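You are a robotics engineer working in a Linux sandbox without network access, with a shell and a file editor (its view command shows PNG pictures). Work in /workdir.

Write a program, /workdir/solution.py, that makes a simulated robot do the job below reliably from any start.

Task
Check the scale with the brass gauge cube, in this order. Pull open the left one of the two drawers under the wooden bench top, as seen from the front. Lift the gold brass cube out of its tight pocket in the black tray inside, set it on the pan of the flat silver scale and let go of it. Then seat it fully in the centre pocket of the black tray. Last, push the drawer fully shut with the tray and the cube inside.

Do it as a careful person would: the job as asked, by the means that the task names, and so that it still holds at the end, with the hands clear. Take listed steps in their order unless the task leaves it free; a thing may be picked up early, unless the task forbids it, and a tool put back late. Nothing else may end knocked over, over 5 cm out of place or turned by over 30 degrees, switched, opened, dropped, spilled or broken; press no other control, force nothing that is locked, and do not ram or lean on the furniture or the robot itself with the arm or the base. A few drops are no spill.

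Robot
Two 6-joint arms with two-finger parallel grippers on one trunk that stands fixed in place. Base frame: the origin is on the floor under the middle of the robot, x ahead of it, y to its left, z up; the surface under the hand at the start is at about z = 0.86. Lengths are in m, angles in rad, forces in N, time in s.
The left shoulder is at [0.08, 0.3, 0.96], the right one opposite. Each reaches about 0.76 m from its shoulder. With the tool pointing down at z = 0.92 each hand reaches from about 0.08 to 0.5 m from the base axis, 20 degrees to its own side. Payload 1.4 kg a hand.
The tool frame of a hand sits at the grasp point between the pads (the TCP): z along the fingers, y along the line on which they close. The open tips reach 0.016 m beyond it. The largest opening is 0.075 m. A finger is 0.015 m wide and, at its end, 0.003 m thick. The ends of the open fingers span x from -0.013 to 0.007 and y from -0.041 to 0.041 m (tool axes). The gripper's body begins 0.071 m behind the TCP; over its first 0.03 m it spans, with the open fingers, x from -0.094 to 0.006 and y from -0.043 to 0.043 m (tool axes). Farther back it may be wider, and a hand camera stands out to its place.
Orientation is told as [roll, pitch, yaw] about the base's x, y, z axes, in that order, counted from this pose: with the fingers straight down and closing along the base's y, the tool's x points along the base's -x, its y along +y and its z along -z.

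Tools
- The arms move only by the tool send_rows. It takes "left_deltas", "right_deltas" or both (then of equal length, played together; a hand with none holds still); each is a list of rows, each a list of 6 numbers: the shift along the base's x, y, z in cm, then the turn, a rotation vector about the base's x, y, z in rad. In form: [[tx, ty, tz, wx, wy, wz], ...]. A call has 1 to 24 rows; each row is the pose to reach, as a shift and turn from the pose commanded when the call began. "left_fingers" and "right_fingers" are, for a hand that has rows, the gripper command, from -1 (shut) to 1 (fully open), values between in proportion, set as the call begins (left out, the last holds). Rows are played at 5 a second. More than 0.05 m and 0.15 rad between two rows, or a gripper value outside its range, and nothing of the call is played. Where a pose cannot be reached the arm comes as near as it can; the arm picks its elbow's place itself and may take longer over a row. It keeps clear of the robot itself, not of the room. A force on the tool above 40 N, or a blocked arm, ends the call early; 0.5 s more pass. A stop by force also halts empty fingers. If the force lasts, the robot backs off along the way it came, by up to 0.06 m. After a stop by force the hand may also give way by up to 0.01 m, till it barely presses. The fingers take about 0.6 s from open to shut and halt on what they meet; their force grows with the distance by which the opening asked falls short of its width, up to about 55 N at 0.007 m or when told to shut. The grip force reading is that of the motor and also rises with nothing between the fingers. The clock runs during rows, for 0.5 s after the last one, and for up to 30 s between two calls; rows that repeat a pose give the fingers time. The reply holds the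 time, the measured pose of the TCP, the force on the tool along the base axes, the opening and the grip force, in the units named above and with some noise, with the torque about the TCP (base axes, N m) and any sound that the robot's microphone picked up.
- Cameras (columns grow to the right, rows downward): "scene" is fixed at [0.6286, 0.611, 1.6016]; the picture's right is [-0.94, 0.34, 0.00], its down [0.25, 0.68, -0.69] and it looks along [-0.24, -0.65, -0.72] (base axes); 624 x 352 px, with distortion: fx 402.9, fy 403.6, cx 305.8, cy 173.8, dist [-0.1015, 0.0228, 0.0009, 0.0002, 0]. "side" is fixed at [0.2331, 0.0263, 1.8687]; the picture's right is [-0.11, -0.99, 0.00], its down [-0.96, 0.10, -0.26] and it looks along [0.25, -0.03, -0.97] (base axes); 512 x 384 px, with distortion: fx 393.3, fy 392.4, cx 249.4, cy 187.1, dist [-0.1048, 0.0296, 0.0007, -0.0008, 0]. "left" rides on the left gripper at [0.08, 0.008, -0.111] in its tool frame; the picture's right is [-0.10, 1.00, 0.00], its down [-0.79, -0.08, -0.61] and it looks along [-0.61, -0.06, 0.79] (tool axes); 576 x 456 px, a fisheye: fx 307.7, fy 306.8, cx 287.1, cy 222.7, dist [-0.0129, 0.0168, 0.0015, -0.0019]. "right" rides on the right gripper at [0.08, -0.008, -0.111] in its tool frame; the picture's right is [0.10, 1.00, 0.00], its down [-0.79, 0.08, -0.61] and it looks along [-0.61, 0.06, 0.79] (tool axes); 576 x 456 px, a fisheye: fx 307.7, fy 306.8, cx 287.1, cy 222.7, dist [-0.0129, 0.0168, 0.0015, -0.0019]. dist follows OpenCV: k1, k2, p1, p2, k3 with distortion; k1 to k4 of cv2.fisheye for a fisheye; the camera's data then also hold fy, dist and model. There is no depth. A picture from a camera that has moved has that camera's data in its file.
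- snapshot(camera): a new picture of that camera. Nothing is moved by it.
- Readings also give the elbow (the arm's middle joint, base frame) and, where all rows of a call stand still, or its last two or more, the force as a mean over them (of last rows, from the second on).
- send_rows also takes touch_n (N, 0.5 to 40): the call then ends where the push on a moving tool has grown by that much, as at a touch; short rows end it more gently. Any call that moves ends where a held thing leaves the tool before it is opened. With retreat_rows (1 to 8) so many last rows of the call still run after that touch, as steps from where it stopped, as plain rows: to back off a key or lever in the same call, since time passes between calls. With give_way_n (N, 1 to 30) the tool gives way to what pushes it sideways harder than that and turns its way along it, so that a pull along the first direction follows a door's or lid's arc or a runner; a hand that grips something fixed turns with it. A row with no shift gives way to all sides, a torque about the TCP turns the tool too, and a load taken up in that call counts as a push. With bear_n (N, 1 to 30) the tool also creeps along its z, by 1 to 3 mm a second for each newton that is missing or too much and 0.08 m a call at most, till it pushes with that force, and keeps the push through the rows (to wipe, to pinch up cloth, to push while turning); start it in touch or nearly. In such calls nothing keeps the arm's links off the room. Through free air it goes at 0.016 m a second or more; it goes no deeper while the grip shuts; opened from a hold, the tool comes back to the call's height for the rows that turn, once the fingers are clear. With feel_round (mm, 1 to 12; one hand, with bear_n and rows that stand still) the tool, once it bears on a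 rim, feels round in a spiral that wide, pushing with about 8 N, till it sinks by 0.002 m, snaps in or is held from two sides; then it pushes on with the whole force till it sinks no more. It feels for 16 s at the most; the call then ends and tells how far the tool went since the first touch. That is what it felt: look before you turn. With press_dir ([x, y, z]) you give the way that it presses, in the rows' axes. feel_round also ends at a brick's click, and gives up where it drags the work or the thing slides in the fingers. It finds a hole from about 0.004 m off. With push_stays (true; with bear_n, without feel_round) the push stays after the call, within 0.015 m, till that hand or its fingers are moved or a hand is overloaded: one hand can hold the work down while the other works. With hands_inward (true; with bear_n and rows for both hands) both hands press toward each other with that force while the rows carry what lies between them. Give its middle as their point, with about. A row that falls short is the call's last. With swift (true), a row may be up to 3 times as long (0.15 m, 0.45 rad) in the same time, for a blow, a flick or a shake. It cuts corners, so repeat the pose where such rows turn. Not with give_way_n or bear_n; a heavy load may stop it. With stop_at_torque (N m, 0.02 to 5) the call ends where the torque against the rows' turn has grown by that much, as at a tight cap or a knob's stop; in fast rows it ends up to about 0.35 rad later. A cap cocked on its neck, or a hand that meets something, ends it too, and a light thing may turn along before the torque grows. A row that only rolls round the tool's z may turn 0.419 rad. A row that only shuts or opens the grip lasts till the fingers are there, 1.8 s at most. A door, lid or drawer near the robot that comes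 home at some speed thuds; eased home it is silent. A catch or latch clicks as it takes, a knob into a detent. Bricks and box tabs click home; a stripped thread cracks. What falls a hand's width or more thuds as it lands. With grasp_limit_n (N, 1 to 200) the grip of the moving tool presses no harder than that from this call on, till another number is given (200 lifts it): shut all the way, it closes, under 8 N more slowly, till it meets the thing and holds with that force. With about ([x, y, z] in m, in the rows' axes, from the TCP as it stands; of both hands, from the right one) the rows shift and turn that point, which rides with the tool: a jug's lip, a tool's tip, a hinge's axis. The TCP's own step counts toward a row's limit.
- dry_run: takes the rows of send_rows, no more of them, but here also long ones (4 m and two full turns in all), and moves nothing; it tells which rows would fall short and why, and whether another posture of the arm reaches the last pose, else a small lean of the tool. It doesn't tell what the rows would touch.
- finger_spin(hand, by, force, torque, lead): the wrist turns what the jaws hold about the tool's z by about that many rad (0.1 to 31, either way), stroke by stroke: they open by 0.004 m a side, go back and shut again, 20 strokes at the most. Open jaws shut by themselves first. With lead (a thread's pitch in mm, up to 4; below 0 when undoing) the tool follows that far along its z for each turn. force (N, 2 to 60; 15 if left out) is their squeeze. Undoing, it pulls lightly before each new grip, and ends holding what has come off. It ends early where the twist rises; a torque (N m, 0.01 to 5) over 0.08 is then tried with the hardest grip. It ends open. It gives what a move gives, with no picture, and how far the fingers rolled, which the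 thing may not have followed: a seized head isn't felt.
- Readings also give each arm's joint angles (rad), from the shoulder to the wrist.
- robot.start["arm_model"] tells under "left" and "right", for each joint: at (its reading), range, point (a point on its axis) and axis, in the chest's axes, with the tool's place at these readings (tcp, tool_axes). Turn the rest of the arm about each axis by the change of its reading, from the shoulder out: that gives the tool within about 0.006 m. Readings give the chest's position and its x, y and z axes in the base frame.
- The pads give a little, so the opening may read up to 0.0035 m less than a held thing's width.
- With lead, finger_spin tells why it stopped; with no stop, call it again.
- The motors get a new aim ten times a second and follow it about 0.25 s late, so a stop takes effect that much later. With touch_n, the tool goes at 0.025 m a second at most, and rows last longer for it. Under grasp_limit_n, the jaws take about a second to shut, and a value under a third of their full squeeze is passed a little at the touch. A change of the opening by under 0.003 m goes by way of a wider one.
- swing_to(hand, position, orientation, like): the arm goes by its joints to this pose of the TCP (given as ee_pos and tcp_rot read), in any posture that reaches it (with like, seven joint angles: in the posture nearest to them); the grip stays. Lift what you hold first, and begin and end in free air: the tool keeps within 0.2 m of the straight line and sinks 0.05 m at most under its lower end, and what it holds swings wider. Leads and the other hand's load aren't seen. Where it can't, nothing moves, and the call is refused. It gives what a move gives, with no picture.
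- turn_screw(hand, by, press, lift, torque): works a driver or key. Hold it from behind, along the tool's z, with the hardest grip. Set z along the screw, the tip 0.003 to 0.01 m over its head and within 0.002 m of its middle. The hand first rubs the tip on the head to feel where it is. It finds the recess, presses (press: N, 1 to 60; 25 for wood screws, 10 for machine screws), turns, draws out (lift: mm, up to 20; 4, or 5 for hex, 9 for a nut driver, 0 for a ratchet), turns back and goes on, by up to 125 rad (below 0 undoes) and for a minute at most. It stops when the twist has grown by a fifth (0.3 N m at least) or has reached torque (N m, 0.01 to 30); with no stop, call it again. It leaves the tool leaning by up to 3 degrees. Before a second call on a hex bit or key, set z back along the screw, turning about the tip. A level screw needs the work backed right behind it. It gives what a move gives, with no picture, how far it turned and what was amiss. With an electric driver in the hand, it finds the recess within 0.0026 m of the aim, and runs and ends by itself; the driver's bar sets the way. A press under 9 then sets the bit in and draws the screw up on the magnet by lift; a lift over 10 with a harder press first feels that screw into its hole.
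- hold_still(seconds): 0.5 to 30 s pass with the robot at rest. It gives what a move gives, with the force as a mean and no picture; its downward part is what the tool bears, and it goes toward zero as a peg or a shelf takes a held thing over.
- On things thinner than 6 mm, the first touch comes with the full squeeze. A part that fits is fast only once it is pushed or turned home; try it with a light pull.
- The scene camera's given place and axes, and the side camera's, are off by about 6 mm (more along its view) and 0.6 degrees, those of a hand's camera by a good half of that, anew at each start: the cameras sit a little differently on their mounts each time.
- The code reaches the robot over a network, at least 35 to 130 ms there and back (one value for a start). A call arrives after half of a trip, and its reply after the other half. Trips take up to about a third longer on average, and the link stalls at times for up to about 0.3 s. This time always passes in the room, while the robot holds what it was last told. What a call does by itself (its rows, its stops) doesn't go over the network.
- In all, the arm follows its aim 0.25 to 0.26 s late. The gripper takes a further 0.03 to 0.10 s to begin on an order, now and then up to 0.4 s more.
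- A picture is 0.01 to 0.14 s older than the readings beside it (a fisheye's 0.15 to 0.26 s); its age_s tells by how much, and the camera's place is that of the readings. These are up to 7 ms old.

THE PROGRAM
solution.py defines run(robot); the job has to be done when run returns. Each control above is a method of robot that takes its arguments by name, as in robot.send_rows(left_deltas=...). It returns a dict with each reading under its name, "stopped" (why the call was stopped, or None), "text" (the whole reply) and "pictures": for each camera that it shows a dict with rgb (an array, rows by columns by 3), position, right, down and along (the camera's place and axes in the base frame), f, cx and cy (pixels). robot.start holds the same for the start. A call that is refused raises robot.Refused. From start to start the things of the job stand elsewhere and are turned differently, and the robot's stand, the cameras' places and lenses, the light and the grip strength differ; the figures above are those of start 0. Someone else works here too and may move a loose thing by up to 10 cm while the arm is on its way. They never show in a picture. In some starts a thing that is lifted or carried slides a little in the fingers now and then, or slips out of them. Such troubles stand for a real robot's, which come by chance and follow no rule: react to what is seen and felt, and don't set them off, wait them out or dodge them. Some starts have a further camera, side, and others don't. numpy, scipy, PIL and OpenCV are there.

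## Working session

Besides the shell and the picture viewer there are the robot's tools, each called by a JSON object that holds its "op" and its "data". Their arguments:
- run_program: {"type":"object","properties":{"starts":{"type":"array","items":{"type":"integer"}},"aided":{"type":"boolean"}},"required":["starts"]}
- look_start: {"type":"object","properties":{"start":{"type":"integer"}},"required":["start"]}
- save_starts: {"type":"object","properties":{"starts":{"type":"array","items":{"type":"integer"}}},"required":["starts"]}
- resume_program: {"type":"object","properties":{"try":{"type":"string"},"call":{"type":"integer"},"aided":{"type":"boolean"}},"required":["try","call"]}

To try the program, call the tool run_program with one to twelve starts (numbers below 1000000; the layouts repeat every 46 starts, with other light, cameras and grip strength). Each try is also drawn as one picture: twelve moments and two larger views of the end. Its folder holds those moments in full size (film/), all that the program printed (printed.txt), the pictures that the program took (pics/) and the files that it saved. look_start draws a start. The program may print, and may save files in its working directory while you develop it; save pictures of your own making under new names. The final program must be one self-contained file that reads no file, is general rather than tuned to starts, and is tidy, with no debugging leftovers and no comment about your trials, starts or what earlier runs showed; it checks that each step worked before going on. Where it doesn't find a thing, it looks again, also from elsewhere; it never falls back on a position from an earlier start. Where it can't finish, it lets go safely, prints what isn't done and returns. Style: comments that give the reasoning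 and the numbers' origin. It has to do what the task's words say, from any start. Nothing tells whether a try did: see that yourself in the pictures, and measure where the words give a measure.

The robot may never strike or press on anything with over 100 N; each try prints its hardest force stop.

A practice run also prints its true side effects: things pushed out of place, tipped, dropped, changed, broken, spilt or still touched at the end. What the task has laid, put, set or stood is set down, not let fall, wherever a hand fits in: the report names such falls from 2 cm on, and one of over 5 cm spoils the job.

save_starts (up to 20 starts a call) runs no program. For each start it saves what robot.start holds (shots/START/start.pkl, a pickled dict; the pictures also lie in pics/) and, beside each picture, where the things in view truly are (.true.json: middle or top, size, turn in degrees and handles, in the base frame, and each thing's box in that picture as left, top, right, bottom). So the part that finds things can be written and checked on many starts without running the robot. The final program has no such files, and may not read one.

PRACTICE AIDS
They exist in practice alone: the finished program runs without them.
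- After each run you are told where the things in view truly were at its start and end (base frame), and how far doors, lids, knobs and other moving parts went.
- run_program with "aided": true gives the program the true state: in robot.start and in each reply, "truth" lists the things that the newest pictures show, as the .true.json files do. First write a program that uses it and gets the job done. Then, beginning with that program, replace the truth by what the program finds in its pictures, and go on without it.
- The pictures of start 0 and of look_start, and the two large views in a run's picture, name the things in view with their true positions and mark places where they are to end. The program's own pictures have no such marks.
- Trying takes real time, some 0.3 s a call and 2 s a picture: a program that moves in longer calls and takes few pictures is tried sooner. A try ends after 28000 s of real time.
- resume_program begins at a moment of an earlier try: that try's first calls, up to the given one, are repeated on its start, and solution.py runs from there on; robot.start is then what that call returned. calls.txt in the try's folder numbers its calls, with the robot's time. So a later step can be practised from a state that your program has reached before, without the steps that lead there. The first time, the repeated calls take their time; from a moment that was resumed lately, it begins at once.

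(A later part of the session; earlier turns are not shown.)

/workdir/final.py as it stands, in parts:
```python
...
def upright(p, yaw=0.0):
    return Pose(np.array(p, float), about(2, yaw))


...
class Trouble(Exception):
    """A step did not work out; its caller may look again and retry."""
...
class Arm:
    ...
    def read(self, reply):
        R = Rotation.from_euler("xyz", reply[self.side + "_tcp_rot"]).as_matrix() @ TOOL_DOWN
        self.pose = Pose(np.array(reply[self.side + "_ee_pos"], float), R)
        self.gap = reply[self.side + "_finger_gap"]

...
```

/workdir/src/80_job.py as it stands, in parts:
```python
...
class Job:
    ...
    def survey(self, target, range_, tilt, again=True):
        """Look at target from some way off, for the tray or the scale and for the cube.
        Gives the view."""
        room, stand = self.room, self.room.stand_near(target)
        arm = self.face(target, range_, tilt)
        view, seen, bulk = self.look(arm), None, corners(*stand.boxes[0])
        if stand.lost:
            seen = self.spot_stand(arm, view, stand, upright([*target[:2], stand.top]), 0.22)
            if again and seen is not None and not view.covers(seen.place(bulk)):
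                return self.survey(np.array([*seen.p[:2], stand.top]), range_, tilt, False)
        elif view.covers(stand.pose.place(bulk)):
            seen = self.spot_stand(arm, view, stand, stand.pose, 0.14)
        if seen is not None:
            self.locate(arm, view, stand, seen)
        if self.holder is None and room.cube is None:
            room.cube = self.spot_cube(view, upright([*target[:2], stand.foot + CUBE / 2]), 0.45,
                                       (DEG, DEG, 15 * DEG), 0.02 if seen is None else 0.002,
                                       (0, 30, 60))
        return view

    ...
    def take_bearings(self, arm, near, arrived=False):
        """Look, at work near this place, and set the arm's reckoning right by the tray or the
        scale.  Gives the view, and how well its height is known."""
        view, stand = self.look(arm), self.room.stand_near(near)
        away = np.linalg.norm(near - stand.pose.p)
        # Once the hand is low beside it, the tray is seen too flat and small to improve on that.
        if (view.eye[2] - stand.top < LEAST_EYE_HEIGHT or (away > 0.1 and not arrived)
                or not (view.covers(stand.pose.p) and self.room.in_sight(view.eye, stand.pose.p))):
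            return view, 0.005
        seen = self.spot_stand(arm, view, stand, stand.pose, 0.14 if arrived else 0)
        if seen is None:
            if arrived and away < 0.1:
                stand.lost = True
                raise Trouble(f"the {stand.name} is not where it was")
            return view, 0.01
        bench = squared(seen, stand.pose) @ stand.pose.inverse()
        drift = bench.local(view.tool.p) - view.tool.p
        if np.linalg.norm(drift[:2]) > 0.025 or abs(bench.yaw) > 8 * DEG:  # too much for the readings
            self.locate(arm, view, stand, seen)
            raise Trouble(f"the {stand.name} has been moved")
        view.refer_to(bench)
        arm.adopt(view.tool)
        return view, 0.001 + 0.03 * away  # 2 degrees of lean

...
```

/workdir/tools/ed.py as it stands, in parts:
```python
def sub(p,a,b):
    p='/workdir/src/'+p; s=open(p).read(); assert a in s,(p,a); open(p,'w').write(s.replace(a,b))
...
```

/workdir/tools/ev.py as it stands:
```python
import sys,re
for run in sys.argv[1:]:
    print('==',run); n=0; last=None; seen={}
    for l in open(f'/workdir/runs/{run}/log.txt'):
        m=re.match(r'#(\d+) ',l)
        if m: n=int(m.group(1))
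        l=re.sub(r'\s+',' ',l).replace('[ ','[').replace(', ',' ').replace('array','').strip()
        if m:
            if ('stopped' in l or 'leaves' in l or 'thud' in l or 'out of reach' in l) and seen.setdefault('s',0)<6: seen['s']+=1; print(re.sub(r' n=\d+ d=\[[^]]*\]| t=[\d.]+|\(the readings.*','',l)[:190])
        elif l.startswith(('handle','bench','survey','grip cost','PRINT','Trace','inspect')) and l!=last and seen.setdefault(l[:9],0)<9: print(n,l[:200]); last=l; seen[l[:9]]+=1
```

```bash
cd /workdir && python3 tools/ev.py 042_start38 | head -40; sed -n 1,140p runs/042_start38/log.txt | cut -c1-220
```

```text
== 042_start38
4 bench err [2. -4. 0.] yaw 0.0 lean [0. 0. 0.]
7 handle err [1. -4. -14.] yaw 0.0 lean [-2.7 -0.5 -0.3]
10 handle err [6. -7. -14.] yaw 0.0 lean [-2.3 -3.5 0.7]
21 survey opening 0.374 true 0.3793 tray (([-217.8 -260. ]) 2) scale None ['err [-19. 3. 9.] yaw 0.0 lean [-4.4 -1.5 -0.9]']
23 survey opening 0.374 true 0.3793 tray (([-217.8 -260. ]) 2) scale [130. -187.3] ['err [-7. 3. 2.] yaw 0.0 lean [-3.3 -3. -0.3]']
23 grip cost 22.0 left heading -87 tilt 52 opening 0.374
23 grip cost 21.3 left heading -87 tilt 52 opening 0.443
23 grip cost 24.6 left heading -87 tilt 52 opening 0.324
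23 grip cost 25.7 left heading -87 tilt 52 opening 0.274
23 grip cost 22.0 left heading -87 tilt 52 opening 0.374
31 PRINT Setback: the cube is not where it was.
35 survey opening 0.374 true 0.3793 tray (([-213.9 -262. ]) 2) scale [130. -187.3] ['err [-2. 11. -5.] yaw 0.0 lean [-2.7 -0.1 -1.6]']
35 grip cost 30.7 left heading -87 tilt 52 opening 0.374
35 grip cost 28.8 left heading -87 tilt 52 opening 0.443
35 grip cost 30.2 left heading -87 tilt 52 opening 0.324
35 grip cost 33.1 left heading -87 tilt 52 opening 0.274
43 PRINT Setback: the cube is not where it was.
47 survey opening 0.374 true 0.3793 tray (([-209.  -262.2]) 2) scale [130. -187.3] ['err [4. 9. -5.] yaw 0.0 lean [-3. -0.6 -1.9]']
86 PRINT Setback: the cube is not where it was.
88 survey opening 0.374 true 0.3792 tray (([-207.5 -264.5]) 3) scale [130. -187.3] ['err [-4. 6. 6.] yaw 0.0 lean [-3.2 -1.8 -2. ]']
#235 l grip<release<set_down p=[0.4182 -0.0717 0.7515] F=[-4.3 1.2 0.7] gap=0.0457/0.2 ["left hand out of reach approached as far as the arm can: row 1 (row 1: the arm can't take that pose f
#1 snap scene survey_bench<open_drawer
#2 t=1.6 r survey_bench<open_drawer n=3 d=[  2.8  -0.  119.5] p=[0.3956, -0.3008, 1.0013] F=[-4.7, 0.2, -3.6] gap=0.075/0.1  
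#3 t=3.6 l travel<survey_bench<open_drawer n=7 d=[ 14.3 125.8  46.8] p=[0.2994, 0.2991, 1.0809] F=[1.0, -2.7, 2.7] gap=0.075/0.0  
#4 snap left survey_bench<open_drawer
   bench err [ 2. -4.  0.] yaw 0.0 lean [0. 0. 0.]
#5 t=7.1 r travel<park<face_handle n=7 d=[-156.9 -139.7   95.5] p=[0.2398, -0.4403, 1.101] F=[2.3, -0.8, 4.3] gap=0.075/0.1  
#6 t=11.2 l travel<face_handle<open_drawer n=14 d=[ 233.  -112.  -287.8] p=[0.531, 0.1921, 0.7934] F=[-3.5, 1.9, 5.0] gap=0.0497/0.1  
#7 snap left sight_handle<face_handle<open_drawer
   handle err [  1.  -4. -14.] yaw 0.0 lean [-2.7 -0.5 -0.3]
#8 t=13.9 l settle<open_drawer n=5 d=[47.8 -3.9 -4.7] p=[0.5806, 0.1827, 0.7928] F=[-2.7, 1.5, 0.5] gap=0.0497/0.0  
#9 t=14.7 l settle<open_drawer n=1 d=[ 0.1  5.8 -3.3] p=[0.5809, 0.1877, 0.7895] F=[-3.7, 1.8, 3.4] gap=0.0497/0.1  
#10 snap left sight_handle<open_drawer
   handle err [  6.  -7. -14.] yaw 0.0 lean [-2.3 -3.5  0.7]
#11 t=17.1 l settle<open_drawer n=2 d=[12.1  1.9 -7.5] p=[0.5918, 0.1895, 0.7789] F=[-3.7, 0.3, 4.9] gap=0.0497/0.1  
#12 t=17.9 l settle<open_drawer n=1 d=[2.5 1.1 3. ] p=[0.5943, 0.1911, 0.7812] F=[-2.5, 0.8, 2.6] gap=0.0497/0.1  
#13 t=19.7 l settle<open_drawer n=6 d=[28.2 -0.5 -9.5] p=[0.6238, 0.1904, 0.7767] F=[-3.7, 0.9, 4.4] gap=0.0497/0.0  
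#14 t=20.6 l settle<open_drawer n=2 d=[-1.3  0.2 -5. ] p=[0.6237, 0.1901, 0.7722] F=[-1.4, -0.1, 0.6] gap=0.0497/0.1  
#15 t=25.6 l grip<open_drawer n=8 d=[0. 0. 0.] p=[0.6236, 0.1909, 0.7692] F=[-0.5, -0.6, 0.9] gap=0.0111/22.7  
#16 t=31.1 l open_drawer n=22 d=[-378.8   -1.8    4. ] p=[0.2439, 0.1811, 0.7603] F=[6.5, -3.2, -11.9] gap=0.0119/23.2  
#17 t=31.9 l haul<open_drawer n=1 d=[ 0.2 -6.9  0. ] p=[0.2396, 0.1808, 0.7602] F=[2.6, 3.3, -6.7] gap=0.0119/22.8  
#18 t=33.5 l grip<open_drawer n=4 d=[0. 0. 0.] p=[0.2394, 0.1868, 0.7654] F=[-0.1, 2.6, -2.8] gap=0.035/0.0  
#19 t=34.7 l open_drawer n=3 d=[-11.7   1.8  48.6] p=[0.2291, 0.188, 0.8148] F=[1.4, 0.7, -3.4] gap=0.035/0.0  
#20 t=39.3 l travel<face<survey n=17 d=[168.7 -83.1 151.4] p=[0.3994, 0.1029, 0.9711] F=[-5.1, 2.8, -2.1] gap=0.0752/0.1  
#21 snap left survey<find_missing TRUE cube rel [-42. -42.  12.] yaw 0.0 tilt 0
   spot [-42.1 -42.8  12.3] yaw 1.8 lean [-0.3  0.1]
   survey opening 0.374 true 0.3793 tray (array([-217.8, -260. ]), 2) scale None ['err [-19.   3.   9.] yaw 0.0 lean [-4.4 -1.5 -0.9]']
#22 t=43.6 l travel<face<survey n=6 d=[192.6  33.7  67.1] p=[0.5903, 0.1358, 1.0406] F=[5.7, -1.1, 3.2] gap=0.0752/0.2  
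#23 snap left survey<find_missing
   survey opening 0.374 true 0.3793 tray (array([-217.8, -260. ]), 2) scale [ 130.  -187.3] ['err [-7.  3.  2.] yaw 0.0 lean [-3.3 -3.  -0.3]']
   grip cost 22.0 left heading -87 tilt 52 opening 0.374
   grip cost 22.0 left heading -87 tilt 52 opening 0.374
   grip cost 21.3 left heading -87 tilt 52 opening 0.443
   grip cost 24.6 left heading -87 tilt 52 opening 0.324
   grip cost 25.7 left heading -87 tilt 52 opening 0.274
   grip cost 22.0 left heading -87 tilt 52 opening 0.374
#24 t=53.1 l travel<pick n=11 d=[-222.8 -204.8 -198.4] p=[0.3744, -0.0684, 0.8438] F=[-0.5, 1.5, 0.2] gap=0.0457/0.0  
#25 snap left take_bearings<pick TRUE cube rel [-42. -42.  12.] yaw 0.0 tilt 0
   bearings drift [0. 0. 0.] lean [-3.3 -3.  -0.3] LOW 
   spot [-53.2 -57.8  21.2] yaw 1.9 lean [-0.4  0.4]
#26 t=55.6 l settle<pick n=6 d=[-14.  -37.3 -41.4] p=[0.3555, -0.1028, 0.7984] F=[-2.8, 4.1, 2.5] gap=0.0457/0.1  
#27 snap left take_bearings<pick TRUE cube rel [-42. -42.  12.] yaw 0.0 tilt 0
   bearings drift [-6.7 -7.2 14.3] lean [-3.2 -0.9 -2.1]  
   spot [-42.4 -36.   13.9] yaw 1.4 lean [0.5 0.1]
#28 t=57.8 l settle<pick n=3 d=[  9.5  -3.3 -20.5] p=[0.3648, -0.1096, 0.7791] F=[-3.4, 2.0, 2.4] gap=0.0457/0.0  
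#29 snap left take_bearings<pick TRUE cube rel [-42. -42.  12.] yaw 0.0 tilt 0
   bearings drift [ 1.6  0.9 -0.1] lean [-2.9 -1.1 -1.6]  
   spot [-42.2 -45.8  12.7] yaw 0.1 lean [ 0.3 -0.8]
#30 t=60.4 l settle<pick n=4 d=[  2.4 -16.6 -25.4] p=[0.3702, -0.1242, 0.7541] F=[1.6, -0.1, -1.2] gap=0.0457/0.0  
#31 snap left take_bearings<pick TRUE cube rel [-42. -42.  12.] yaw 0.0 tilt 0
   bearings drift [0. 0. 0.] lean [-2.9 -1.1 -1.6] LOW 
   spot None
PRINT Setback: the cube is not where it was.
#32 t=62.5 l grip<get_clear n=4 d=[0. 0. 0.] p=[0.3701, -0.1245, 0.754] F=[-1.0, 1.8, 2.6] gap=0.0457/0.0  
#33 t=64.1 l withdraw<get_clear n=5 d=[-0.9 23.1 44.3] p=[0.3677, -0.1036, 0.7899] F=[2.5, -2.8, -2.6] gap=0.0457/0.1  
#34 t=68.8 l travel<face<survey n=16 d=[ -6.8  50.5 114.4] p=[0.3625, -0.049, 0.9124] F=[-4.9, 7.8, -2.5] gap=0.0747/0.0  
#35 snap left survey<find_missing TRUE cube rel [-42. -42.  12.] yaw 0.0 tilt 0
   spot [-42.  -42.2  12.7] yaw 1.2 lean [-0.   0.3]
   survey opening 0.374 true 0.3793 tray (array([-213.9, -262. ]), 2) scale [ 130.  -187.3] ['err [-2. 11. -5.] yaw 0.0 lean [-2.7 -0.1 -1.6]']
   grip cost 30.7 left heading -87 tilt 52 opening 0.374
   grip cost 30.7 left heading -87 tilt 52 opening 0.374
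   grip cost 28.8 left heading -87 tilt 52 opening 0.443
   grip cost 30.2 left heading -87 tilt 52 opening 0.324
   grip cost 33.1 left heading -87 tilt 52 opening 0.274
   grip cost 30.7 left heading -87 tilt 52 opening 0.374
#36 t=77.4 l travel<pick n=8 d=[  9.2 -26.3 -64. ] p=[0.3715, -0.0779, 0.8413] F=[5.9, -3.2, -2.7] gap=0.0477/0.0  
#37 snap left take_bearings<pick TRUE cube rel [-42. -42.  12.] yaw 0.0 tilt 0
   bearings drift [-4.   1.9  6.8] lean [-2.9 -1.  -1.7]  
   spot [-42.  -42.9  12.2] yaw 2.5 lean [-0.3  0.5]
#38 t=82.6 l settle<pick n=5 d=[ -5.  -21.3 -34. ] p=[0.3659, -0.0989, 0.8152] F=[0.7, 1.0, -0.1] gap=0.0457/0.0  
#39 snap left take_bearings<pick TRUE cube rel [-42. -42.  12.] yaw 0.0 tilt 0
   bearings drift [-1.   0.8  0.7] lean [-2.7 -0.9 -2.5]  
   spot [-42.1 -44.   11.9] yaw 0.5 lean [0.2 0.7]
#40 t=85.2 l settle<pick n=5 d=[ -0.  -15.6 -39.1] p=[0.3647, -0.112, 0.7744] F=[-2.6, 2.8, 2.2] gap=0.0457/0.1  
#41 snap left take_bearings<pick TRUE cube rel [-42. -42.  12.] yaw 0.0 tilt 0
   bearings drift [-0.7 -0.5 -0.3] lean [-3.  -0.9 -1.9]  
   spot [-42.5 -49.7  12.4] yaw -0.2 lean [ 0.1 -1.8]
#42 t=87.4 l settle<pick n=3 d=[  1.  -19.7 -21. ] p=[0.3658, -0.1332, 0.7544] F=[-3.7, 5.3, 3.6] gap=0.0457/0.0  
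#43 snap left take_bearings<pick TRUE cube rel [-42. -42.  12.] yaw 0.0 tilt 0
   bearings drift [0. 0. 0.] lean [-3.  -0.9 -1.9] LOW 
   spot None
PRINT Setback: the cube is not where it was.
#44 t=89.5 l grip<get_clear n=4 d=[0. 0. 0.] p=[0.3659, -0.1334, 0.7546] F=[-1.6, 3.4, 1.2] gap=0.0457/0.2  
#45 t=91.3 l withdraw<get_clear n=6 d=[-0.4 23.1 44.3] p=[0.3651, -0.1126, 0.7902] F=[2.8, -4.3, -3.0] gap=0.0457/0.1  
#46 t=95.0 l travel<face<survey n=11 d=[ -9.9  60.  113.6] p=[0.3564, -0.0534, 0.9039] F=[4.2, -5.1, 0.7] gap=0.0748/0.0  
#47 snap left survey<find_missing TRUE cube rel [-42. -42.  12.] yaw 0.0 tilt 0
   spot [-41.9 -42.   12.8] yaw -0.4 lean [-0.1  0.3]
   survey opening 0.374 true 0.3793 tray (array([-209. , -262.2]), 2) scale [ 130.  -187.3] ['err [ 4.  9. -5.] yaw 0.0 lean [-3.  -0.6 -1.9]']
   grip cost 29.4 right heading 92 tilt -8 opening 0.374
   grip cost 29.4 right heading 92 tilt -8 opening 0.374
   grip cost 25.8 right heading 92 tilt -8 opening 0.443
   grip cost 29.5 left heading -88 tilt 52 opening 0.324
   grip cost 32.7 left heading -88 tilt 52 opening 0.274
   grip cost 29.4 right heading 92 tilt -8 opening 0.374
#48 t=105.0 l travel<park<pick n=18 d=[-115.7  491.6  190.9] p=[0.243, 0.4395, 1.1014] F=[1.7, 0.4, 1.0] gap=0.0748/0.1  
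#49 t=110.2 r travel<pick n=19 d=[ 143.3  324.1 -246.3] p=[0.3817, -0.1185, 0.8553] F=[-5.9, -4.3, -0.3] gap=0.0459/0.0  
#50 snap right take_bearings<pick TRUE cube rel [-42. -42.  12.] yaw 0.0 tilt 0
   bearings drift [-7.4 -4.7 -8.5] lean [-1.   3.4 -1.7]  
#51 t=114.8 r settle<pick n=7 d=[ -7.1  -6.7 -60.1] p=[0.3778, -0.1209, 0.7986] F=[-0.7, -0.9, 2.2] gap=0.0459/0.1  
#52 snap right take_bearings<pick TRUE cube rel [-42. -42.  12.] yaw 0.0 tilt 0
   bearings drift [1.8 0.1 3. ] lean [-1.8  4.  -1.7]  
#53 t=117.1 r settle<pick n=4 d=[ -1.2  -6.1 -35. ] p=[0.3752, -0.1268, 0.7625] F=[-1.8, -1.7, 2.7] gap=0.0459/0.1  
#54 snap right take_bearings<pick TRUE cube rel [-42. -42.  12.] yaw 0.0 tilt 0
   bearings drift [-0.8 -8.2  9.6] lean [-0.1  6.5 -0.7]  
#55 t=119.0 r settle<pick n=2 d=[  0.7 -10.1 -14.6] p=[0.3781, -0.1368, 0.7484] F=[-0.5, 1.1, 1.3] gap=0.0459/0.1  
#56 snap right take_bearings<pick TRUE cube rel [-42. -42.  12.] yaw 0.0 tilt 0
   bearings drift [0. 0. 0.] lean [-0.1  6.5 -0.7] UNSEEN 
#57 t=123.1 r grip<pick n=8 d=[0. 0. 0.] p=[0.3764, -0.1381, 0.7473] F=[-2.3, -1.7, 2.4] gap=0.0248/36.3  
#58 t=124.1 r lift<pick n=2 d=[3.9 2.7 7.5] p=[0.3766, -0.1381, 0.7474] F=[0.6, -0.2, -2.1] gap=0.0248/36.5  
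#59 t=125.0 r lift<pick n=2 d=[3.8 2.6 7.5] p=[0.3785, -0.1358, 0.7512] F=[5.0, 5.0, -4.7] gap=0.0248/36.2  
#60 t=126.0 r lift<pick n=2 d=[2.8 1.9 5.8] p=[0.3828, -0.133, 0.7567] F=[1.0, 1.3, -3.8] gap=0.0248/36.3  
#61 t=127.2 r pick n=3 d=[ 0.  0. 20.] p=[0.3817, -0.1335, 0.7757] F=[-0.1, -0.1, -3.9] gap=0.0248/36.5  
#62 t=128.8 r withdraw<pick n=5 d=[ 1.9  2.7 44.9] p=[0.3844, -0.1305, 0.8202] F=[0.7, 0.1, -4.1] gap=0.0248/36.6  
#63 snap right pick TRUE cube rel [-33. -35.  86.] yaw 0.0 tilt 2
   in hand [-16.6  -0.1  23.9] tilt -3.3 change [-10.6   0.8   9.2] [0. 5. 0.] 
#64 t=133.2 r travel<land<set_down n=8 d=[-18.9 143.5  27.9] p=[0.3675, 0.0141, 0.8571] F=[-4.1, -3.4, -1.5] gap=0.0248/36.5  
#65 snap right take_bearings<land<set_down TRUE cube rel [-401.   37.  -39.] yaw -33.0 tilt 11
   in hand [-15.6  -0.2  22.7] tilt -8.0 change [ 1.  -0.  -1.2] [ 0.  -4.7  0. ] 
   bearings drift [15.4  9.3 -6. ] lean [-2.4  5.5 -1.3]  held [-412.7   36.4  -40.2] yaw -30.1 lean [ -4.9 -12.3]
#66 t=137.8 r settle<land<set_down n=7 d=[ 13.7   9.1 -64.3] p=[0.383, 0.024, 0.7918] F=[5.1, 6.0, -0.7] gap=0.0248/36.5  
#67 snap right take_bearings<land<set_down TRUE cube rel [-34. 119.  54.] yaw -33.0 tilt 5
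   bearings drift [0. 0. 0.] lean [-2.4  5.5 -1.3] LOW held [-36.4 119.2  55.5] yaw -33.5 lean [-3.7 -6.4]
#68 t=139.6 r settle<land<set_down n=3 d=[  1.1   2.7 -23.9] p=[0.3839, 0.0252, 0.77] F=[-1.9, -2.5, -0.4] gap=0.0248/35.9  
#69 t=140.4 r settle<land<set_down n=1 d=[ 0.1  0.6 -2.8] p=[0.3846, 0.0264, 0.7681] F=[3.0, 3.1, -0.4] gap=0.0248/36.4  
#70 t=141.2 r settle<land<set_down n=1 d=[-1.  -1.1 -0.6] p=[0.3834, 0.0254, 0.7655] F=[-9.4, -8.0, -0.2] gap=0.0248/36.7  
#71 snap right take_bearings<land<set_down TRUE cube rel [-33. 121.  29.] yaw -33.0 tilt 5
   bearings drift [0. 0. 0.] lean [-2.4  5.5 -1.3] LOW held [-34.7 121.4  30.3] yaw -33.3 lean [-4.4 -6.1]
#72 t=142.9 r settle<land<set_down n=2 d=[ -0.6   0.  -13.3] p=[0.3835, 0.0257, 0.7548] F=[-1.8, -2.7, -0.3] gap=0.0248/36.6  
#73 t=143.7 r settle<land<set_down n=1 d=[-0.2 -0.6 -1.7] p=[0.383, 0.0246, 0.7475] F=[4.0, 5.2, -4.3] gap=0.0248/36.6  
#74 t=144.5 r settle<land<set_down n=1 d=[0.7 0.9 5.1] p=[0.3814, 0.0236, 0.7482] F=[-2.5, -3.4, -1.8] gap=0.0248/36.9  
#75 t=146.2 r press<land<set_down n=6 d=[0. 0. 0.] p=[0.3844, 0.0268, 0.7416] F=[-1.8, -3.2, 1.3] gap=0.0248/36.4  
#76 t=148.0 r press<land<set_down n=6 d=[0. 0. 0.] p=[0.3848, 0.0269, 0.7413] F=[-1.7, -2.2, 4.3] gap=0.0248/36.0  
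#77 t=150.0 r grip<release<set_down n=6 d=[0. 0. 0.] p=[0.3841, 0.0264, 0.7319] F=[-1.8, -1.2, 1.4] gap=0.0458/0.0  
#78 t=151.3 r lift<release<set_down n=3 d=[2.9 2.9 9.7] p=[0.3849, 0.0272, 0.7315] F=[6.2, 7.1, -2.8] gap=0.0458/0.0  
#79 t=152.6 r lift<release<set_down n=3 d=[ 3.2  3.3 10.1] p=[0.3881, 0.0308, 0.741] F=[8.7, 8.5, -3.2] gap=0.0458/0.1  
#80 t=155.0 r withdraw<release<set_down n=9 d=[ -8.9 -11.3  87.4] p=[0.3785, 0.0188, 0.8247] F=[-2.7, -2.8, -1.6] gap=0.0458/0.0  
#81 snap right take_bearings<release<set_down TRUE cube rel [-32. 122.   4.] yaw -33.0 tilt 0
   bearings drift [0. 0. 0.] lean [-2.4  5.5 -1.3] LOW 
   spot [-32.8 121.3   4.1] yaw -33.1 lean [-0.4 -0.4]
   grip cost 23.6 left heading -121 tilt 44 opening 0.374
   grip cost 23.6 left heading -121 tilt 44 opening 0.374
```

```bash
cd /workdir && cat tools/devlog.py; cat tools/ov.py
```

```text
# ---- development only ----
import pickle, inspect, traceback
LOG=[]; TXT=[]; FITS=[]; LAST={}; START_T={}
def note(*a): TXT.append(' '.join(str(x) for x in a))
np.set_printoptions(precision=4,suppress=True,linewidth=250)
def things(r): return {x['name']:x for x in r.get('truth',[])}
def mm(x): return (np.array(x)*1000).round(1)
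def true_rel(r):
    T=things(r); LAST.update(T); out=''
    if 'brass cube' in T:
        c=T['brass cube']; t=LAST.get('black sample tray middle centre pocket'); p=LAST.get('parts scale pan')
        ref=t if c['centre'][2]<0.83 else p
        if ref: out+=f" TRUE cube rel {mm(upright(ref.get('top',ref.get('centre')),(ref['yaw']+90)*DEG).local(c['centre']))} yaw {wrapped(c['yaw']-ref['yaw'],90):.1f} "+f"tilt {c.get('tilt')}"
    return out
class Spy:
    def __init__(s,robot): s.r=robot; s.start=robot.start; s.Refused=robot.Refused; s.n=0; s.last=robot.start; LAST.update(things(robot.start)); START_T.update(things(robot.start)); LOG.append(('start','',0,None,robot.start))
    def __getattr__(s,name):
        f=getattr(s.r,name)
        def g(**kw):
            r=f(**kw); s.n+=1; st=[]; fr=inspect.currentframe().f_back
            while fr and fr.f_code.co_name!='persist': st.append(fr.f_code.co_name); fr=fr.f_back
            tag='<'.join([x for x in st if x not in('g','run','<module>','<lambda>','follow','line','swing','look','w','move_cube','nudge')][:3])
            if name=='snapshot':
                LOG.append((tag,kw['camera'],s.n,s.last,r)); note(f'#{s.n} snap {kw["camera"]} {tag}'+true_rel(r))
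            elif name!='dry_run':
                s.last=r; sd='left' if 'left_deltas' in kw or kw.get('hand')=='left' else 'right'; LAST.update(things(r))
                extra=[l for l in r['text'].split('\n') if not l.startswith(('left_','right_','chest','time_s','truth')) and 'joints allow' not in l and 'stops so far' not in l]
                rows=kw.get(sd+'_deltas',[[0]*6]); LOG.append((tag,sd,s.n,kw,r))
                note(f'#{s.n} t={r["time_s"]} {sd[0]} {tag} n={len(rows)} d={np.round(np.array(rows[-1][:3])*10,1)} p={r[sd+"_ee_pos"]} F={r[sd+"_ft_force"]} gap={r[sd+"_finger_gap"]}/{r[sd+"_grip_force"]}',r['stopped'] or '',extra or '')
            return r
        return g
def _wrap_fit(name):
    f=globals()[name]
    def w(view,*a):
        t0=view.tool; r=f(view,*a); FITS.append((LOG[-1][2],name,a,r,t0,view.tool)); return r
    globals()[name]=w
for _n in ('find_tray','find_scale','find_cube','register_walls','register_top','register_front','register_handle','register_left_end','register_roughly'): _wrap_fit(_n)
def true_bench():
    d=START_T.get('left inspection bench drawer')
    if d is None: return None
    h=np.array(d['handles'][0] if not isinstance(d['handles'][0],dict) else d['handles'][0]['centre'],float); a=np.array(d['axis'],float)
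    return upright([h[0],h[1],0],np.arctan2(-a[1],-a[0]))
def _wrap_job():
    tb,sc,lk,sh,sv,bg,sb=Job.take_bearings,Job.spot_cube,Job.look,Job.sight_handle,Job.survey,Job.best_grip,Job.survey_bench
    def rel(job,cube):
        ref=job.room.tray.pose if cube.p[2]<0.83 else job.room.scale.pose and job.room.scale.pose@upright(PAN_MIDDLE)
        if ref is None: return str(mm(cube.p))
        q=ref.inverse()@cube
        return f'{mm(q.p+(UP*POCKET_DEPTH if cube.p[2]<0.83 else 0))} yaw {wrapped(q.yaw,np.pi/2)/DEG:.1f} lean {(q.R[:2,2]/DEG).round(1)}'
    def err(arm):
        B=true_bench()
        return '' if B is None else f'err {mm(arm.tool.p-B.local(arm.pose.p)).round()} yaw {(arm.bench.yaw-B.yaw)/DEG:.1f} lean {(turn_vector(arm.lean)/DEG).round(1)}'
    def w(job,arm,near,arrived=False):
        b=arm.bench; v,d=tb(job,arm,near,arrived)
        note('   bearings drift',mm(arm.bench.p-b.p),'lean',(turn_vector(arm.lean)/DEG).round(1),{.005:'LOW',.01:'UNSEEN'}.get(d,''),('held '+rel(job,v.tool@job.held)) if job.holder else ''); return v,d
    Job.take_bearings=w
    def w(job,*a):
        c=sc(job,*a); note('   spot',c and rel(job,c)); return c
    Job.spot_cube=w
    def w(job,arm):
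        h=job.held; v=lk(job,arm)
        if arm is job.holder and h is not job.held and (np.linalg.norm(h.p-job.held.p)>0.002 or abs(grip_tilt(h)-grip_tilt(job.held))>4*DEG):
            note('   in hand',mm(job.held.p),'tilt',round(np.arctan2(-job.held.R[0,2],-job.held.R[2,2])/DEG,1),'change',mm(job.held.p-h.p),(turn_vector(h.R.T@job.held.R)/DEG).round(1),'')
        return v
    Job.look=w
    def w(job,arm,span):
        r=sh(job,arm,span); note('   handle',err(arm)); return r
    Job.sight_handle=w
    def w(job):
        sb(job); note('   bench',err(job.arms[0]))
    Job.survey_bench=w
    def w(job,*a):
        v=sv(job,*a); R=job.room; note('   survey opening',round(R.opening,3),'true',LAST.get('left inspection bench drawer',{}).get('now'),'tray',R.tray.pose and (mm(R.tray.pose.p[:2]),round(R.tray.pose.yaw/DEG)),'scale',R.scale.pose and mm(R.scale.pose.p[:2]),[err(x) for x in job.arms if not x.parked]); return v
    Job.survey=w
    def w(job,weighed):
        r=bg(job,weighed); note(f'   grip cost {r[0]:.1f} {r[1].side} heading {wrapped(r[2])/DEG:.0f} tilt {r[3]/DEG:.0f} opening {job.room.opening:.3f}'); return r
    Job.best_grip=w
_wrap_job()
def _plain(x):
    if isinstance(x,Pose): return ('Pose',x.p,x.R)
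    if isinstance(x,(tuple,list)): return [_plain(y) for y in x]
    return x
def save():
    pickle.dump(LOG,open('log.pkl','wb')); pickle.dump(_plain(FITS),open('fits.pkl','wb')); open('log.txt','w').write('\n'.join(TXT)+'\n')
_print=print
def print(*a):
    note('PRINT',*a)
    if not str(a[0]).startswith('Done') or 'shut' in a[0]: _print(f'#{LOG[-1][2]}',*a)
_run=run
def run(robot):
    try: _run(Spy(robot))
    except Exception: note(traceback.format_exc()); raise
    finally: save()
_is_seated=is_seated
def is_seated(views,place):
    out=[]
    for view in views:
        c=find_cube(view,place,0.025,6*DEG)
        if c is None: out.append('none'); continue
        s=unit(c.p-view.eye); h=unit(s*[1,1,0])
        out.append(f'az{np.arctan2(h[1],h[0])/DEG:.0f} el{np.arcsin(-s[2])/DEG:.0f} r{np.linalg.norm(c.p-view.eye):.2f} along {c.R[:,2]@h/DEG:.1f} across {c.R[:,2]@np.cross(UP,h)/DEG:.1f} off {1000*np.linalg.norm(np.cross(c.p-place.p,s)):.1f}')
    r=_is_seated(views,place); note('   inspect',r,' | '.join(out),true_rel(LOG[-1][4])); return r
import sys
exec(open('/workdir/tools/lib.py').read())
run=sys.argv[1]; S=snaps(run); crop=int(sys.argv[2]); ns=[int(x) for x in sys.argv[3:]]
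k=(1 if len(ns)>2 else 2) if not crop else max(1,round(220/crop))
ims=[overlay(run,n,k,crop or None,S=S) for n in ns]
h=max(i.shape[0] for i in ims); w=max(i.shape[1] for i in ims)
ims=[cv2.copyMakeBorder(i,0,h-i.shape[0],0,w-i.shape[1],0) for i in ims]
c=min(len(ims),3 if not crop else 4)
while len(ims)%c: ims.append(np.zeros_like(ims[0]))
cv2.imwrite('/tmp/ov.png',np.vstack([np.hstack(ims[i:i+c]) for i in range(0,len(ims),c)]))
```

```bash
cd /workdir && sed -n 140,175p runs/042_start38/log.txt | cut -c1-200; python3 tools/ov.py 042_start38 0 27 29 31 41 43 86
```

```text
   grip cost 23.6 left heading -121 tilt 44 opening 0.374
   grip cost 19.1 left heading -121 tilt 48 opening 0.443
   grip cost 24.7 left heading -121 tilt 40 opening 0.324
   grip cost 26.6 left heading 59 tilt 0 opening 0.274
   grip cost 23.6 left heading -121 tilt 44 opening 0.374
#82 t=164.8 r travel<park<pick n=17 d=[-139.3 -459.3  275.1] p=[0.2412, -0.4384, 1.1104] F=[2.6, 0.4, 3.0] gap=0.0458/0.0  
#83 t=169.8 l travel<pick n=22 d=[ 158.9 -366.8 -258.9] p=[0.3997, 0.0763, 0.8436] F=[-8.8, 1.6, 0.8] gap=0.0462/0.1  
#84 snap left take_bearings<pick TRUE cube rel [-32. 122.   4.] yaw -33.0 tilt 0
   bearings drift [ 8.6  5.4 -1.1] lean [-1.2 -1.3 -2. ]  
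   spot [-33.7 120.1   3.2] yaw -32.9 lean [-0.4 -0.3]
#85 t=173.7 l settle<pick n=6 d=[ -4.  -13.7 -50.7] p=[0.3988, 0.0591, 0.7964] F=[-1.4, 0.8, 1.1] gap=0.0462/0.1  
#86 snap left take_bearings<pick TRUE cube rel [ 30. 108.   4.] yaw -33.0 tilt 0
   bearings drift [0. 0. 0.] lean [-1.2 -1.3 -2. ] LOW 
   spot None
PRINT Setback: the cube is not where it was.
#87 t=177.9 l travel<face<survey n=11 d=[-30.2  54.4 110.7] p=[0.3653, 0.1149, 0.8984] F=[2.1, -0.4, -0.1] gap=0.0748/0.0  
#88 snap left survey<find_missing TRUE cube rel [ 30. 108.   4.] yaw -33.0 tilt 0
   spot [ 32.3 107.7   5.1] yaw -33.6 lean [-0.2 -0.2]
   survey opening 0.374 true 0.3792 tray (array([-207.5, -264.5]), 3) scale [ 130.  -187.3] ['err [-4.  6.  6.] yaw 0.0 lean [-3.2 -1.8 -2. ]']
   grip cost 24.9 left heading 59 tilt 0 opening 0.374
   grip cost 24.9 left heading 59 tilt 0 opening 0.374
   grip cost 21.4 left heading 59 tilt -8 opening 0.443
   grip cost 25.1 left heading -31 tilt 12 opening 0.324
   grip cost 32.1 right heading 59 tilt 40 opening 0.274
   grip cost 24.9 left heading 59 tilt 0 opening 0.374
#89 t=190.1 l travel<pick n=20 d=[ 84.  -93.8 -62.7] p=[0.4486, 0.0183, 0.8433] F=[4.0, -2.2, 1.0] gap=0.0459/0.1  
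#90 snap left take_bearings<pick TRUE cube rel [ 30. 108.   4.] yaw -33.0 tilt 0
   bearings drift [0. 0. 0.] lean [-3.2 -1.8 -2. ] LOW 
   spot [ 30.3 112.1   8.8] yaw -32.9 lean [-0.6 -0.5]
#91 t=192.6 l settle<pick n=6 d=[ -3.3   6.7 -51.2] p=[0.4468, 0.0244, 0.7936] F=[3.8, -1.9, 1.1] gap=0.0459/0.2  
#92 snap left take_bearings<pick TRUE cube rel [ 30. 108.   4.] yaw -33.0 tilt 0
   bearings drift [0. 0. 0.] lean [-3.2 -1.8 -2. ] LOW 
   spot [ 29.6 111.3  10.3] yaw -31.1 lean [-0.4 -0.7]
#93 t=194.6 l settle<pick n=4 d=[ -0.8  -0.8 -34.5] p=[0.4465, 0.0237, 0.7593] F=[-0.6, 0.1, 2.9] gap=0.0459/0.1  
#94 snap left take_bearings<pick TRUE cube rel [ 30. 108.   4.] yaw -33.0 tilt 0
   bearings drift [0. 0. 0.] lean [-3.2 -1.8 -2. ] LOW 
```

View /tmp/ov.png

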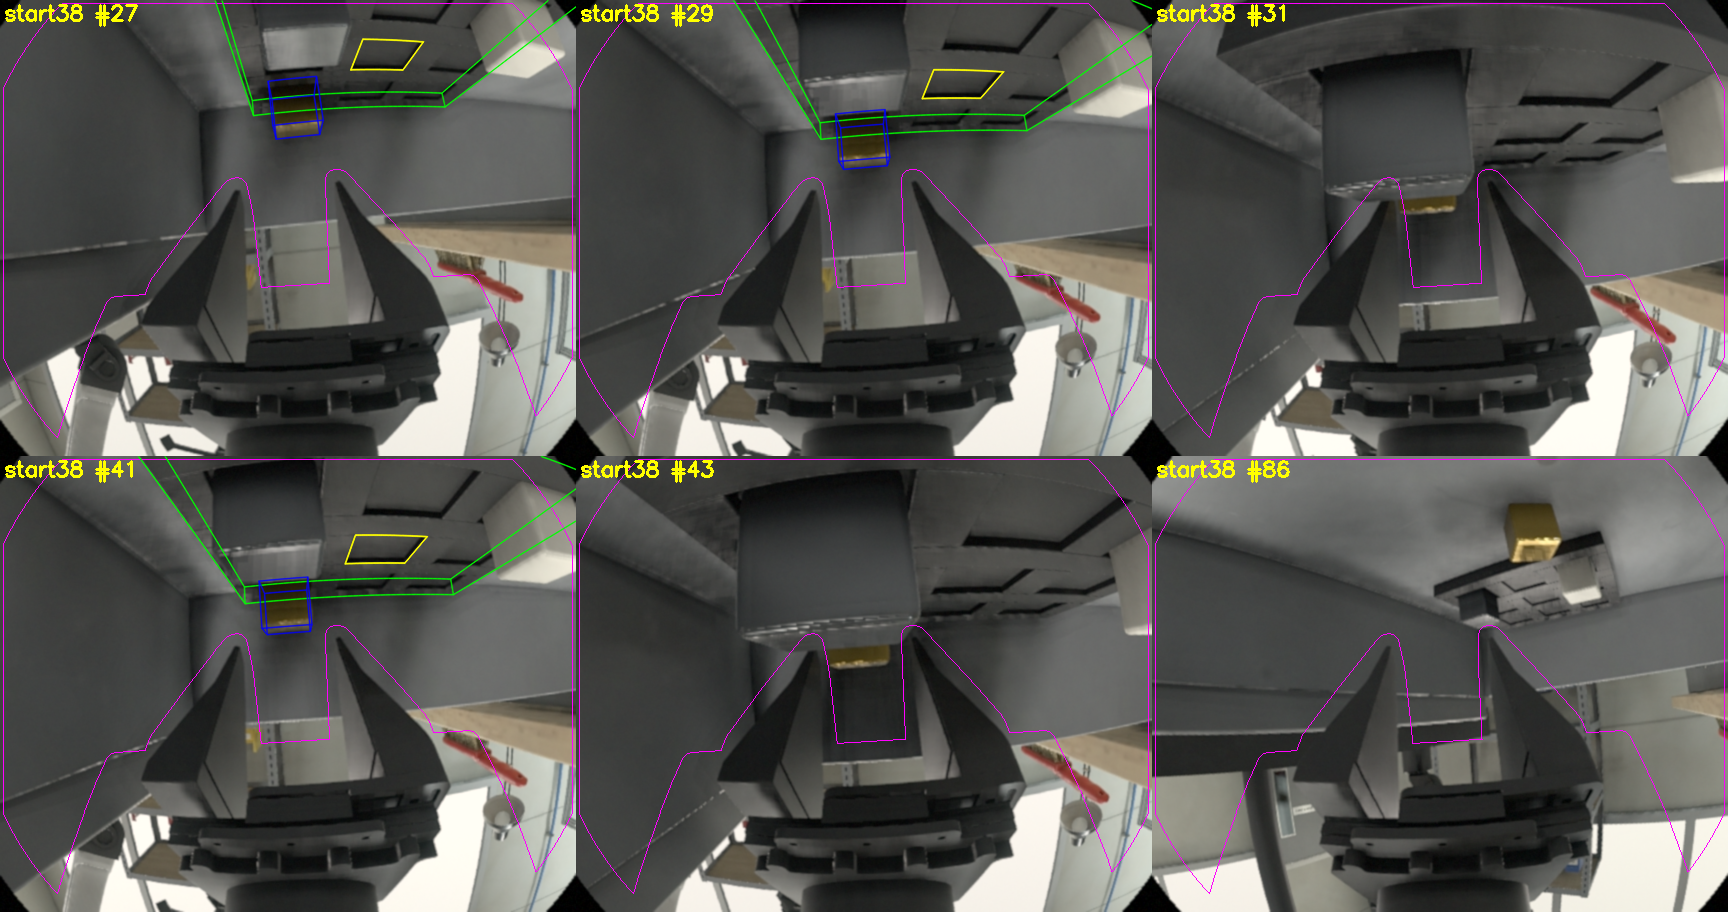

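```bash
cd /workdir && for s in 42 44; do echo == $s; tail -14 runs/039_start$s/log.txt | cut -c1-330; done; grep -h -B1 -A1 "force" runs/03[89]_start*/log.txt | cut -c1-260 | head -60
```

```text
== 42
PRINT Done: seat the cube in the centre pocket.
#116 t=199.7 r travel<park<shut_drawer n=14 d=[-246.6 -363.5  282. ] p=[0.2423, -0.4396, 1.1089] F=[2.5, 1.7, -0.2] gap=0.0747/0.1  
#117 t=206.1 l travel<shut_drawer n=23 d=[  75.7 -268.5 -242.4] p=[0.3194, 0.171, 0.8597] F=[-1.8, 1.0, 1.0] gap=0.0/0.1  
#118 t=208.1 l shut_drawer n=7 d=[ -0.  -0. -70.] p=[0.3188, 0.1698, 0.7893] F=[0.2, 0.6, 2.9] gap=0.0/0.0  
#119 t=213.5 l shut_drawer n=24 d=[ 127.3 -129.5   -2.8] p=[0.4304, 0.0584, 0.7704] F=[-4.3, 4.3, 3.4] gap=0.0/0.1  
#120 t=218.9 l shut_drawer n=24 d=[ 128.7 -131.    -5.2] p=[0.5685, -0.0797, 0.7662] F=[-7.0, 7.6, 3.7] gap=0.0/0.1  
#121 t=221.3 l shut_drawer n=8 d=[ 38.5 -39.2  -2.9] p=[0.6085, -0.1202, 0.7643] F=[-7.4, 7.5, 4.1] gap=0.0/0.0  
#122 t=223.1 l press<shut_drawer n=6 d=[0. 0. 0.] p=[0.6179, -0.1295, 0.7643] F=[-7.8, 6.9, 2.4] gap=0.0/0.0  
#123 t=224.9 l press<shut_drawer n=6 d=[0. 0. 0.] p=[0.6301, -0.1415, 0.7714] F=[-5.3, 4.6, 2.5] gap=0.0/0.1  
#124 t=226.3 l press<shut_drawer n=6 d=[0. 0. 0.] p=[0.638, -0.1455, 0.7857] F=[-2.7, 1.5, -0.1] gap=0.0/0.2 stopped in row 4 (left hand): the force on the tool passed its limit at 42 N (the readings are from after the stop); the commanded pose is now the measured one ['heard: click', 'stopped in row 4 (left hand): the force on 
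#125 t=227.5 l press<shut_drawer n=6 d=[0. 0. 0.] p=[0.638, -0.1452, 0.7857] F=[-3.5, 2.1, 0.8] gap=0.0/0.2 stopped in row 4 (left hand): the force on the tool passed its limit at 40 N (the readings are from after the stop); the commanded pose is now the measured one ['stopped in row 4 (left hand): the force on the tool passed i
#126 t=229.2 l shut_drawer n=5 d=[-70.1  71.3   0. ] p=[0.5648, -0.0737, 0.7741] F=[3.3, -3.0, -4.7] gap=0.0/0.1  
PRINT Done: shut the drawer.
#127 t=234.4 l travel<park<let_go n=23 d=[-327.9  513.9  314.3] p=[0.2423, 0.4413, 1.0993] F=[3.4, -0.7, 3.3] gap=0.0/0.0  
== 44
PRINT Done: seat the cube in the centre pocket.
#222 t=348.5 r travel<park<shut_drawer n=15 d=[-260.8 -424.8  291. ] p=[0.2421, -0.4367, 1.1126] F=[-0.6, 0.8, -0.3] gap=0.0745/0.0  
#223 t=354.9 l travel<shut_drawer n=23 d=[  86.2 -244.1 -241. ] p=[0.3273, 0.1931, 0.8624] F=[1.2, -0.1, 1.7] gap=0.0002/14.0  
#224 t=356.9 l shut_drawer n=7 d=[ -0.   0. -70.] p=[0.3273, 0.1934, 0.792] F=[-1.0, -0.3, 2.7] gap=0.0002/14.5  
#225 t=362.5 l shut_drawer n=24 d=[ 129.6 -131.9   -2.8] p=[0.4414, 0.0766, 0.7724] F=[-3.0, 2.4, 1.6] gap=0.0002/13.5  
#226 t=367.9 l shut_drawer n=24 d=[ 131.5 -133.8   -5.2] p=[0.5799, -0.064, 0.7682] F=[-6.7, 5.3, 3.9] gap=0.0002/13.8  
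#227 t=370.1 l shut_drawer n=8 d=[ 39.8 -40.5  -2.9] p=[0.6225, -0.1076, 0.7661] F=[-6.9, 5.7, 3.7] gap=0.0002/13.9  
#228 t=371.9 l press<shut_drawer n=6 d=[0. 0. 0.] p=[0.6313, -0.117, 0.766] F=[-10.6, 9.9, 5.4] gap=0.0002/14.0  
#229 t=373.8 l press<shut_drawer n=6 d=[0. 0. 0.] p=[0.646, -0.1309, 0.7802] F=[-3.9, 2.9, 3.8] gap=0.0002/13.7  ['heard: click']
#230 t=375.3 l press<shut_drawer n=6 d=[0. 0. 0.] p=[0.6509, -0.132, 0.7848] F=[-4.7, 3.5, 0.6] gap=0.0002/0.2 stopped in row 5 (left hand): the force on the tool passed its limit at 40 N (the readings are from after the stop); the commanded pose is now the measured one ['stopped in row 5 (left hand): the force on the tool passe
#231 t=376.5 l press<shut_drawer n=6 d=[0. 0. 0.] p=[0.6508, -0.1317, 0.7851] F=[-2.5, -0.2, 0.5] gap=0.0002/0.3 stopped in row 4 (left hand): the force on the tool passed its limit at 42 N (the readings are from after the stop); the commanded pose is now the measured one ['stopped in row 4 (left hand): the force on the tool pas
#232 t=378.3 l shut_drawer n=6 d=[-70.1  71.3   0. ] p=[0.5788, -0.0615, 0.7724] F=[2.7, -3.6, -4.1] gap=0.0002/0.1  
PRINT Done: shut the drawer.
#233 t=383.6 l travel<park<let_go n=23 d=[-340.7  500.4  314.9] p=[0.2438, 0.441, 1.0991] F=[1.7, 0.8, 3.9] gap=0.0002/0.0  
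#123 t=224.9 l press<shut_drawer n=6 d=[0. 0. 0.] p=[0.6301, -0.1415, 0.7714] F=[-5.3, 4.6, 2.5] gap=0.0/0.1  
#124 t=226.3 l press<shut_drawer n=6 d=[0. 0. 0.] p=[0.638, -0.1455, 0.7857] F=[-2.7, 1.5, -0.1] gap=0.0/0.2 stopped in row 4 (left hand): the force on the tool passed its limit at 42 N (the readings are from after the stop); the commanded pose is now the meas
#125 t=227.5 l press<shut_drawer n=6 d=[0. 0. 0.] p=[0.638, -0.1452, 0.7857] F=[-3.5, 2.1, 0.8] gap=0.0/0.2 stopped in row 4 (left hand): the force on the tool passed its limit at 40 N (the readings are from after the stop); the commanded pose is now the measu
#126 t=229.2 l shut_drawer n=5 d=[-70.1  71.3   0. ] p=[0.5648, -0.0737, 0.7741] F=[3.3, -3.0, -4.7] gap=0.0/0.1  
--
#229 t=373.8 l press<shut_drawer n=6 d=[0. 0. 0.] p=[0.646, -0.1309, 0.7802] F=[-3.9, 2.9, 3.8] gap=0.0002/13.7  ['heard: click']
#230 t=375.3 l press<shut_drawer n=6 d=[0. 0. 0.] p=[0.6509, -0.132, 0.7848] F=[-4.7, 3.5, 0.6] gap=0.0002/0.2 stopped in row 5 (left hand): the force on the tool passed its limit at 40 N (the readings are from after the stop); the commanded pose is now the me
#231 t=376.5 l press<shut_drawer n=6 d=[0. 0. 0.] p=[0.6508, -0.1317, 0.7851] F=[-2.5, -0.2, 0.5] gap=0.0002/0.3 stopped in row 4 (left hand): the force on the tool passed its limit at 42 N (the readings are from after the stop); the commanded pose is now the 
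#232 t=378.3 l shut_drawer n=6 d=[-70.1  71.3   0. ] p=[0.5788, -0.0615, 0.7724] F=[2.7, -3.6, -4.1] gap=0.0002/0.1  
```

```bash
cd /workdir && cp -r src src_v10 && cat > /tmp/e.py <<'EOF'
exec(open('/workdir/tools/ed.py').read())
sub('80_job.py','''                if seen is None:
                    raise Trouble("the cube is not where it was")
                cube = upright(seen.p, seen.yaw if steep else planned)
''','''                if seen is not None:
                    cube = upright(seen.p, seen.yaw if steep else planned)
                elif back:  # at the last, from low down, another cube may hide it
                    raise Trouble("the cube is not where it was")
''')
EOF
python3 /tmp/e.py; awk 'length>100 {print FILENAME": "FNR": "length}' src/*.py; for c in $(grep -ohE "^[A-Z_]+(, [A-Z_]+)* =" src/*.py | tr -d '=,' ); do n=$(cat src/*.py | grep -cE "\b$c\b"); [ $n -lt 2 ] && echo unused $c; done; for f in $(grep -ohE "def [a-z_]+" src/*.py | cut -c5-); do n=$(cat src/*.py | grep -cE "\b$f\b"); [ $n -lt 2 ] && echo unused $f; done
```

```text
src/30_vision.py: 138: 101
src/30_vision.py: 149: 101
src/30_vision.py: 168: 102
src/30_vision.py: 172: 105
src/35_finding.py: 110: 102
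src/36_bench.py: 8: 101
src/36_bench.py: 28: 104
src/36_bench.py: 93: 105
src/50_room.py: 61: 102
src/60_motion.py: 176: 121
src/70_plan.py: 95: 101
src/70_plan.py: 108: 103
src/70_plan.py: 115: 101
src/72_transfer.py: 10: 101
src/72_transfer.py: 85: 101
src/72_transfer.py: 99: 101
src/80_job.py: 161: 101
src/80_job.py: 186: 102
src/80_job.py: 204: 105
src/80_job.py: 312: 103
src/80_job.py: 381: 102
src/80_job.py: 439: 103
src/80_job.py: 441: 106
src/80_job.py: 451: 148
src/80_job.py: 484: 102
unused __matmul__
unused run
```

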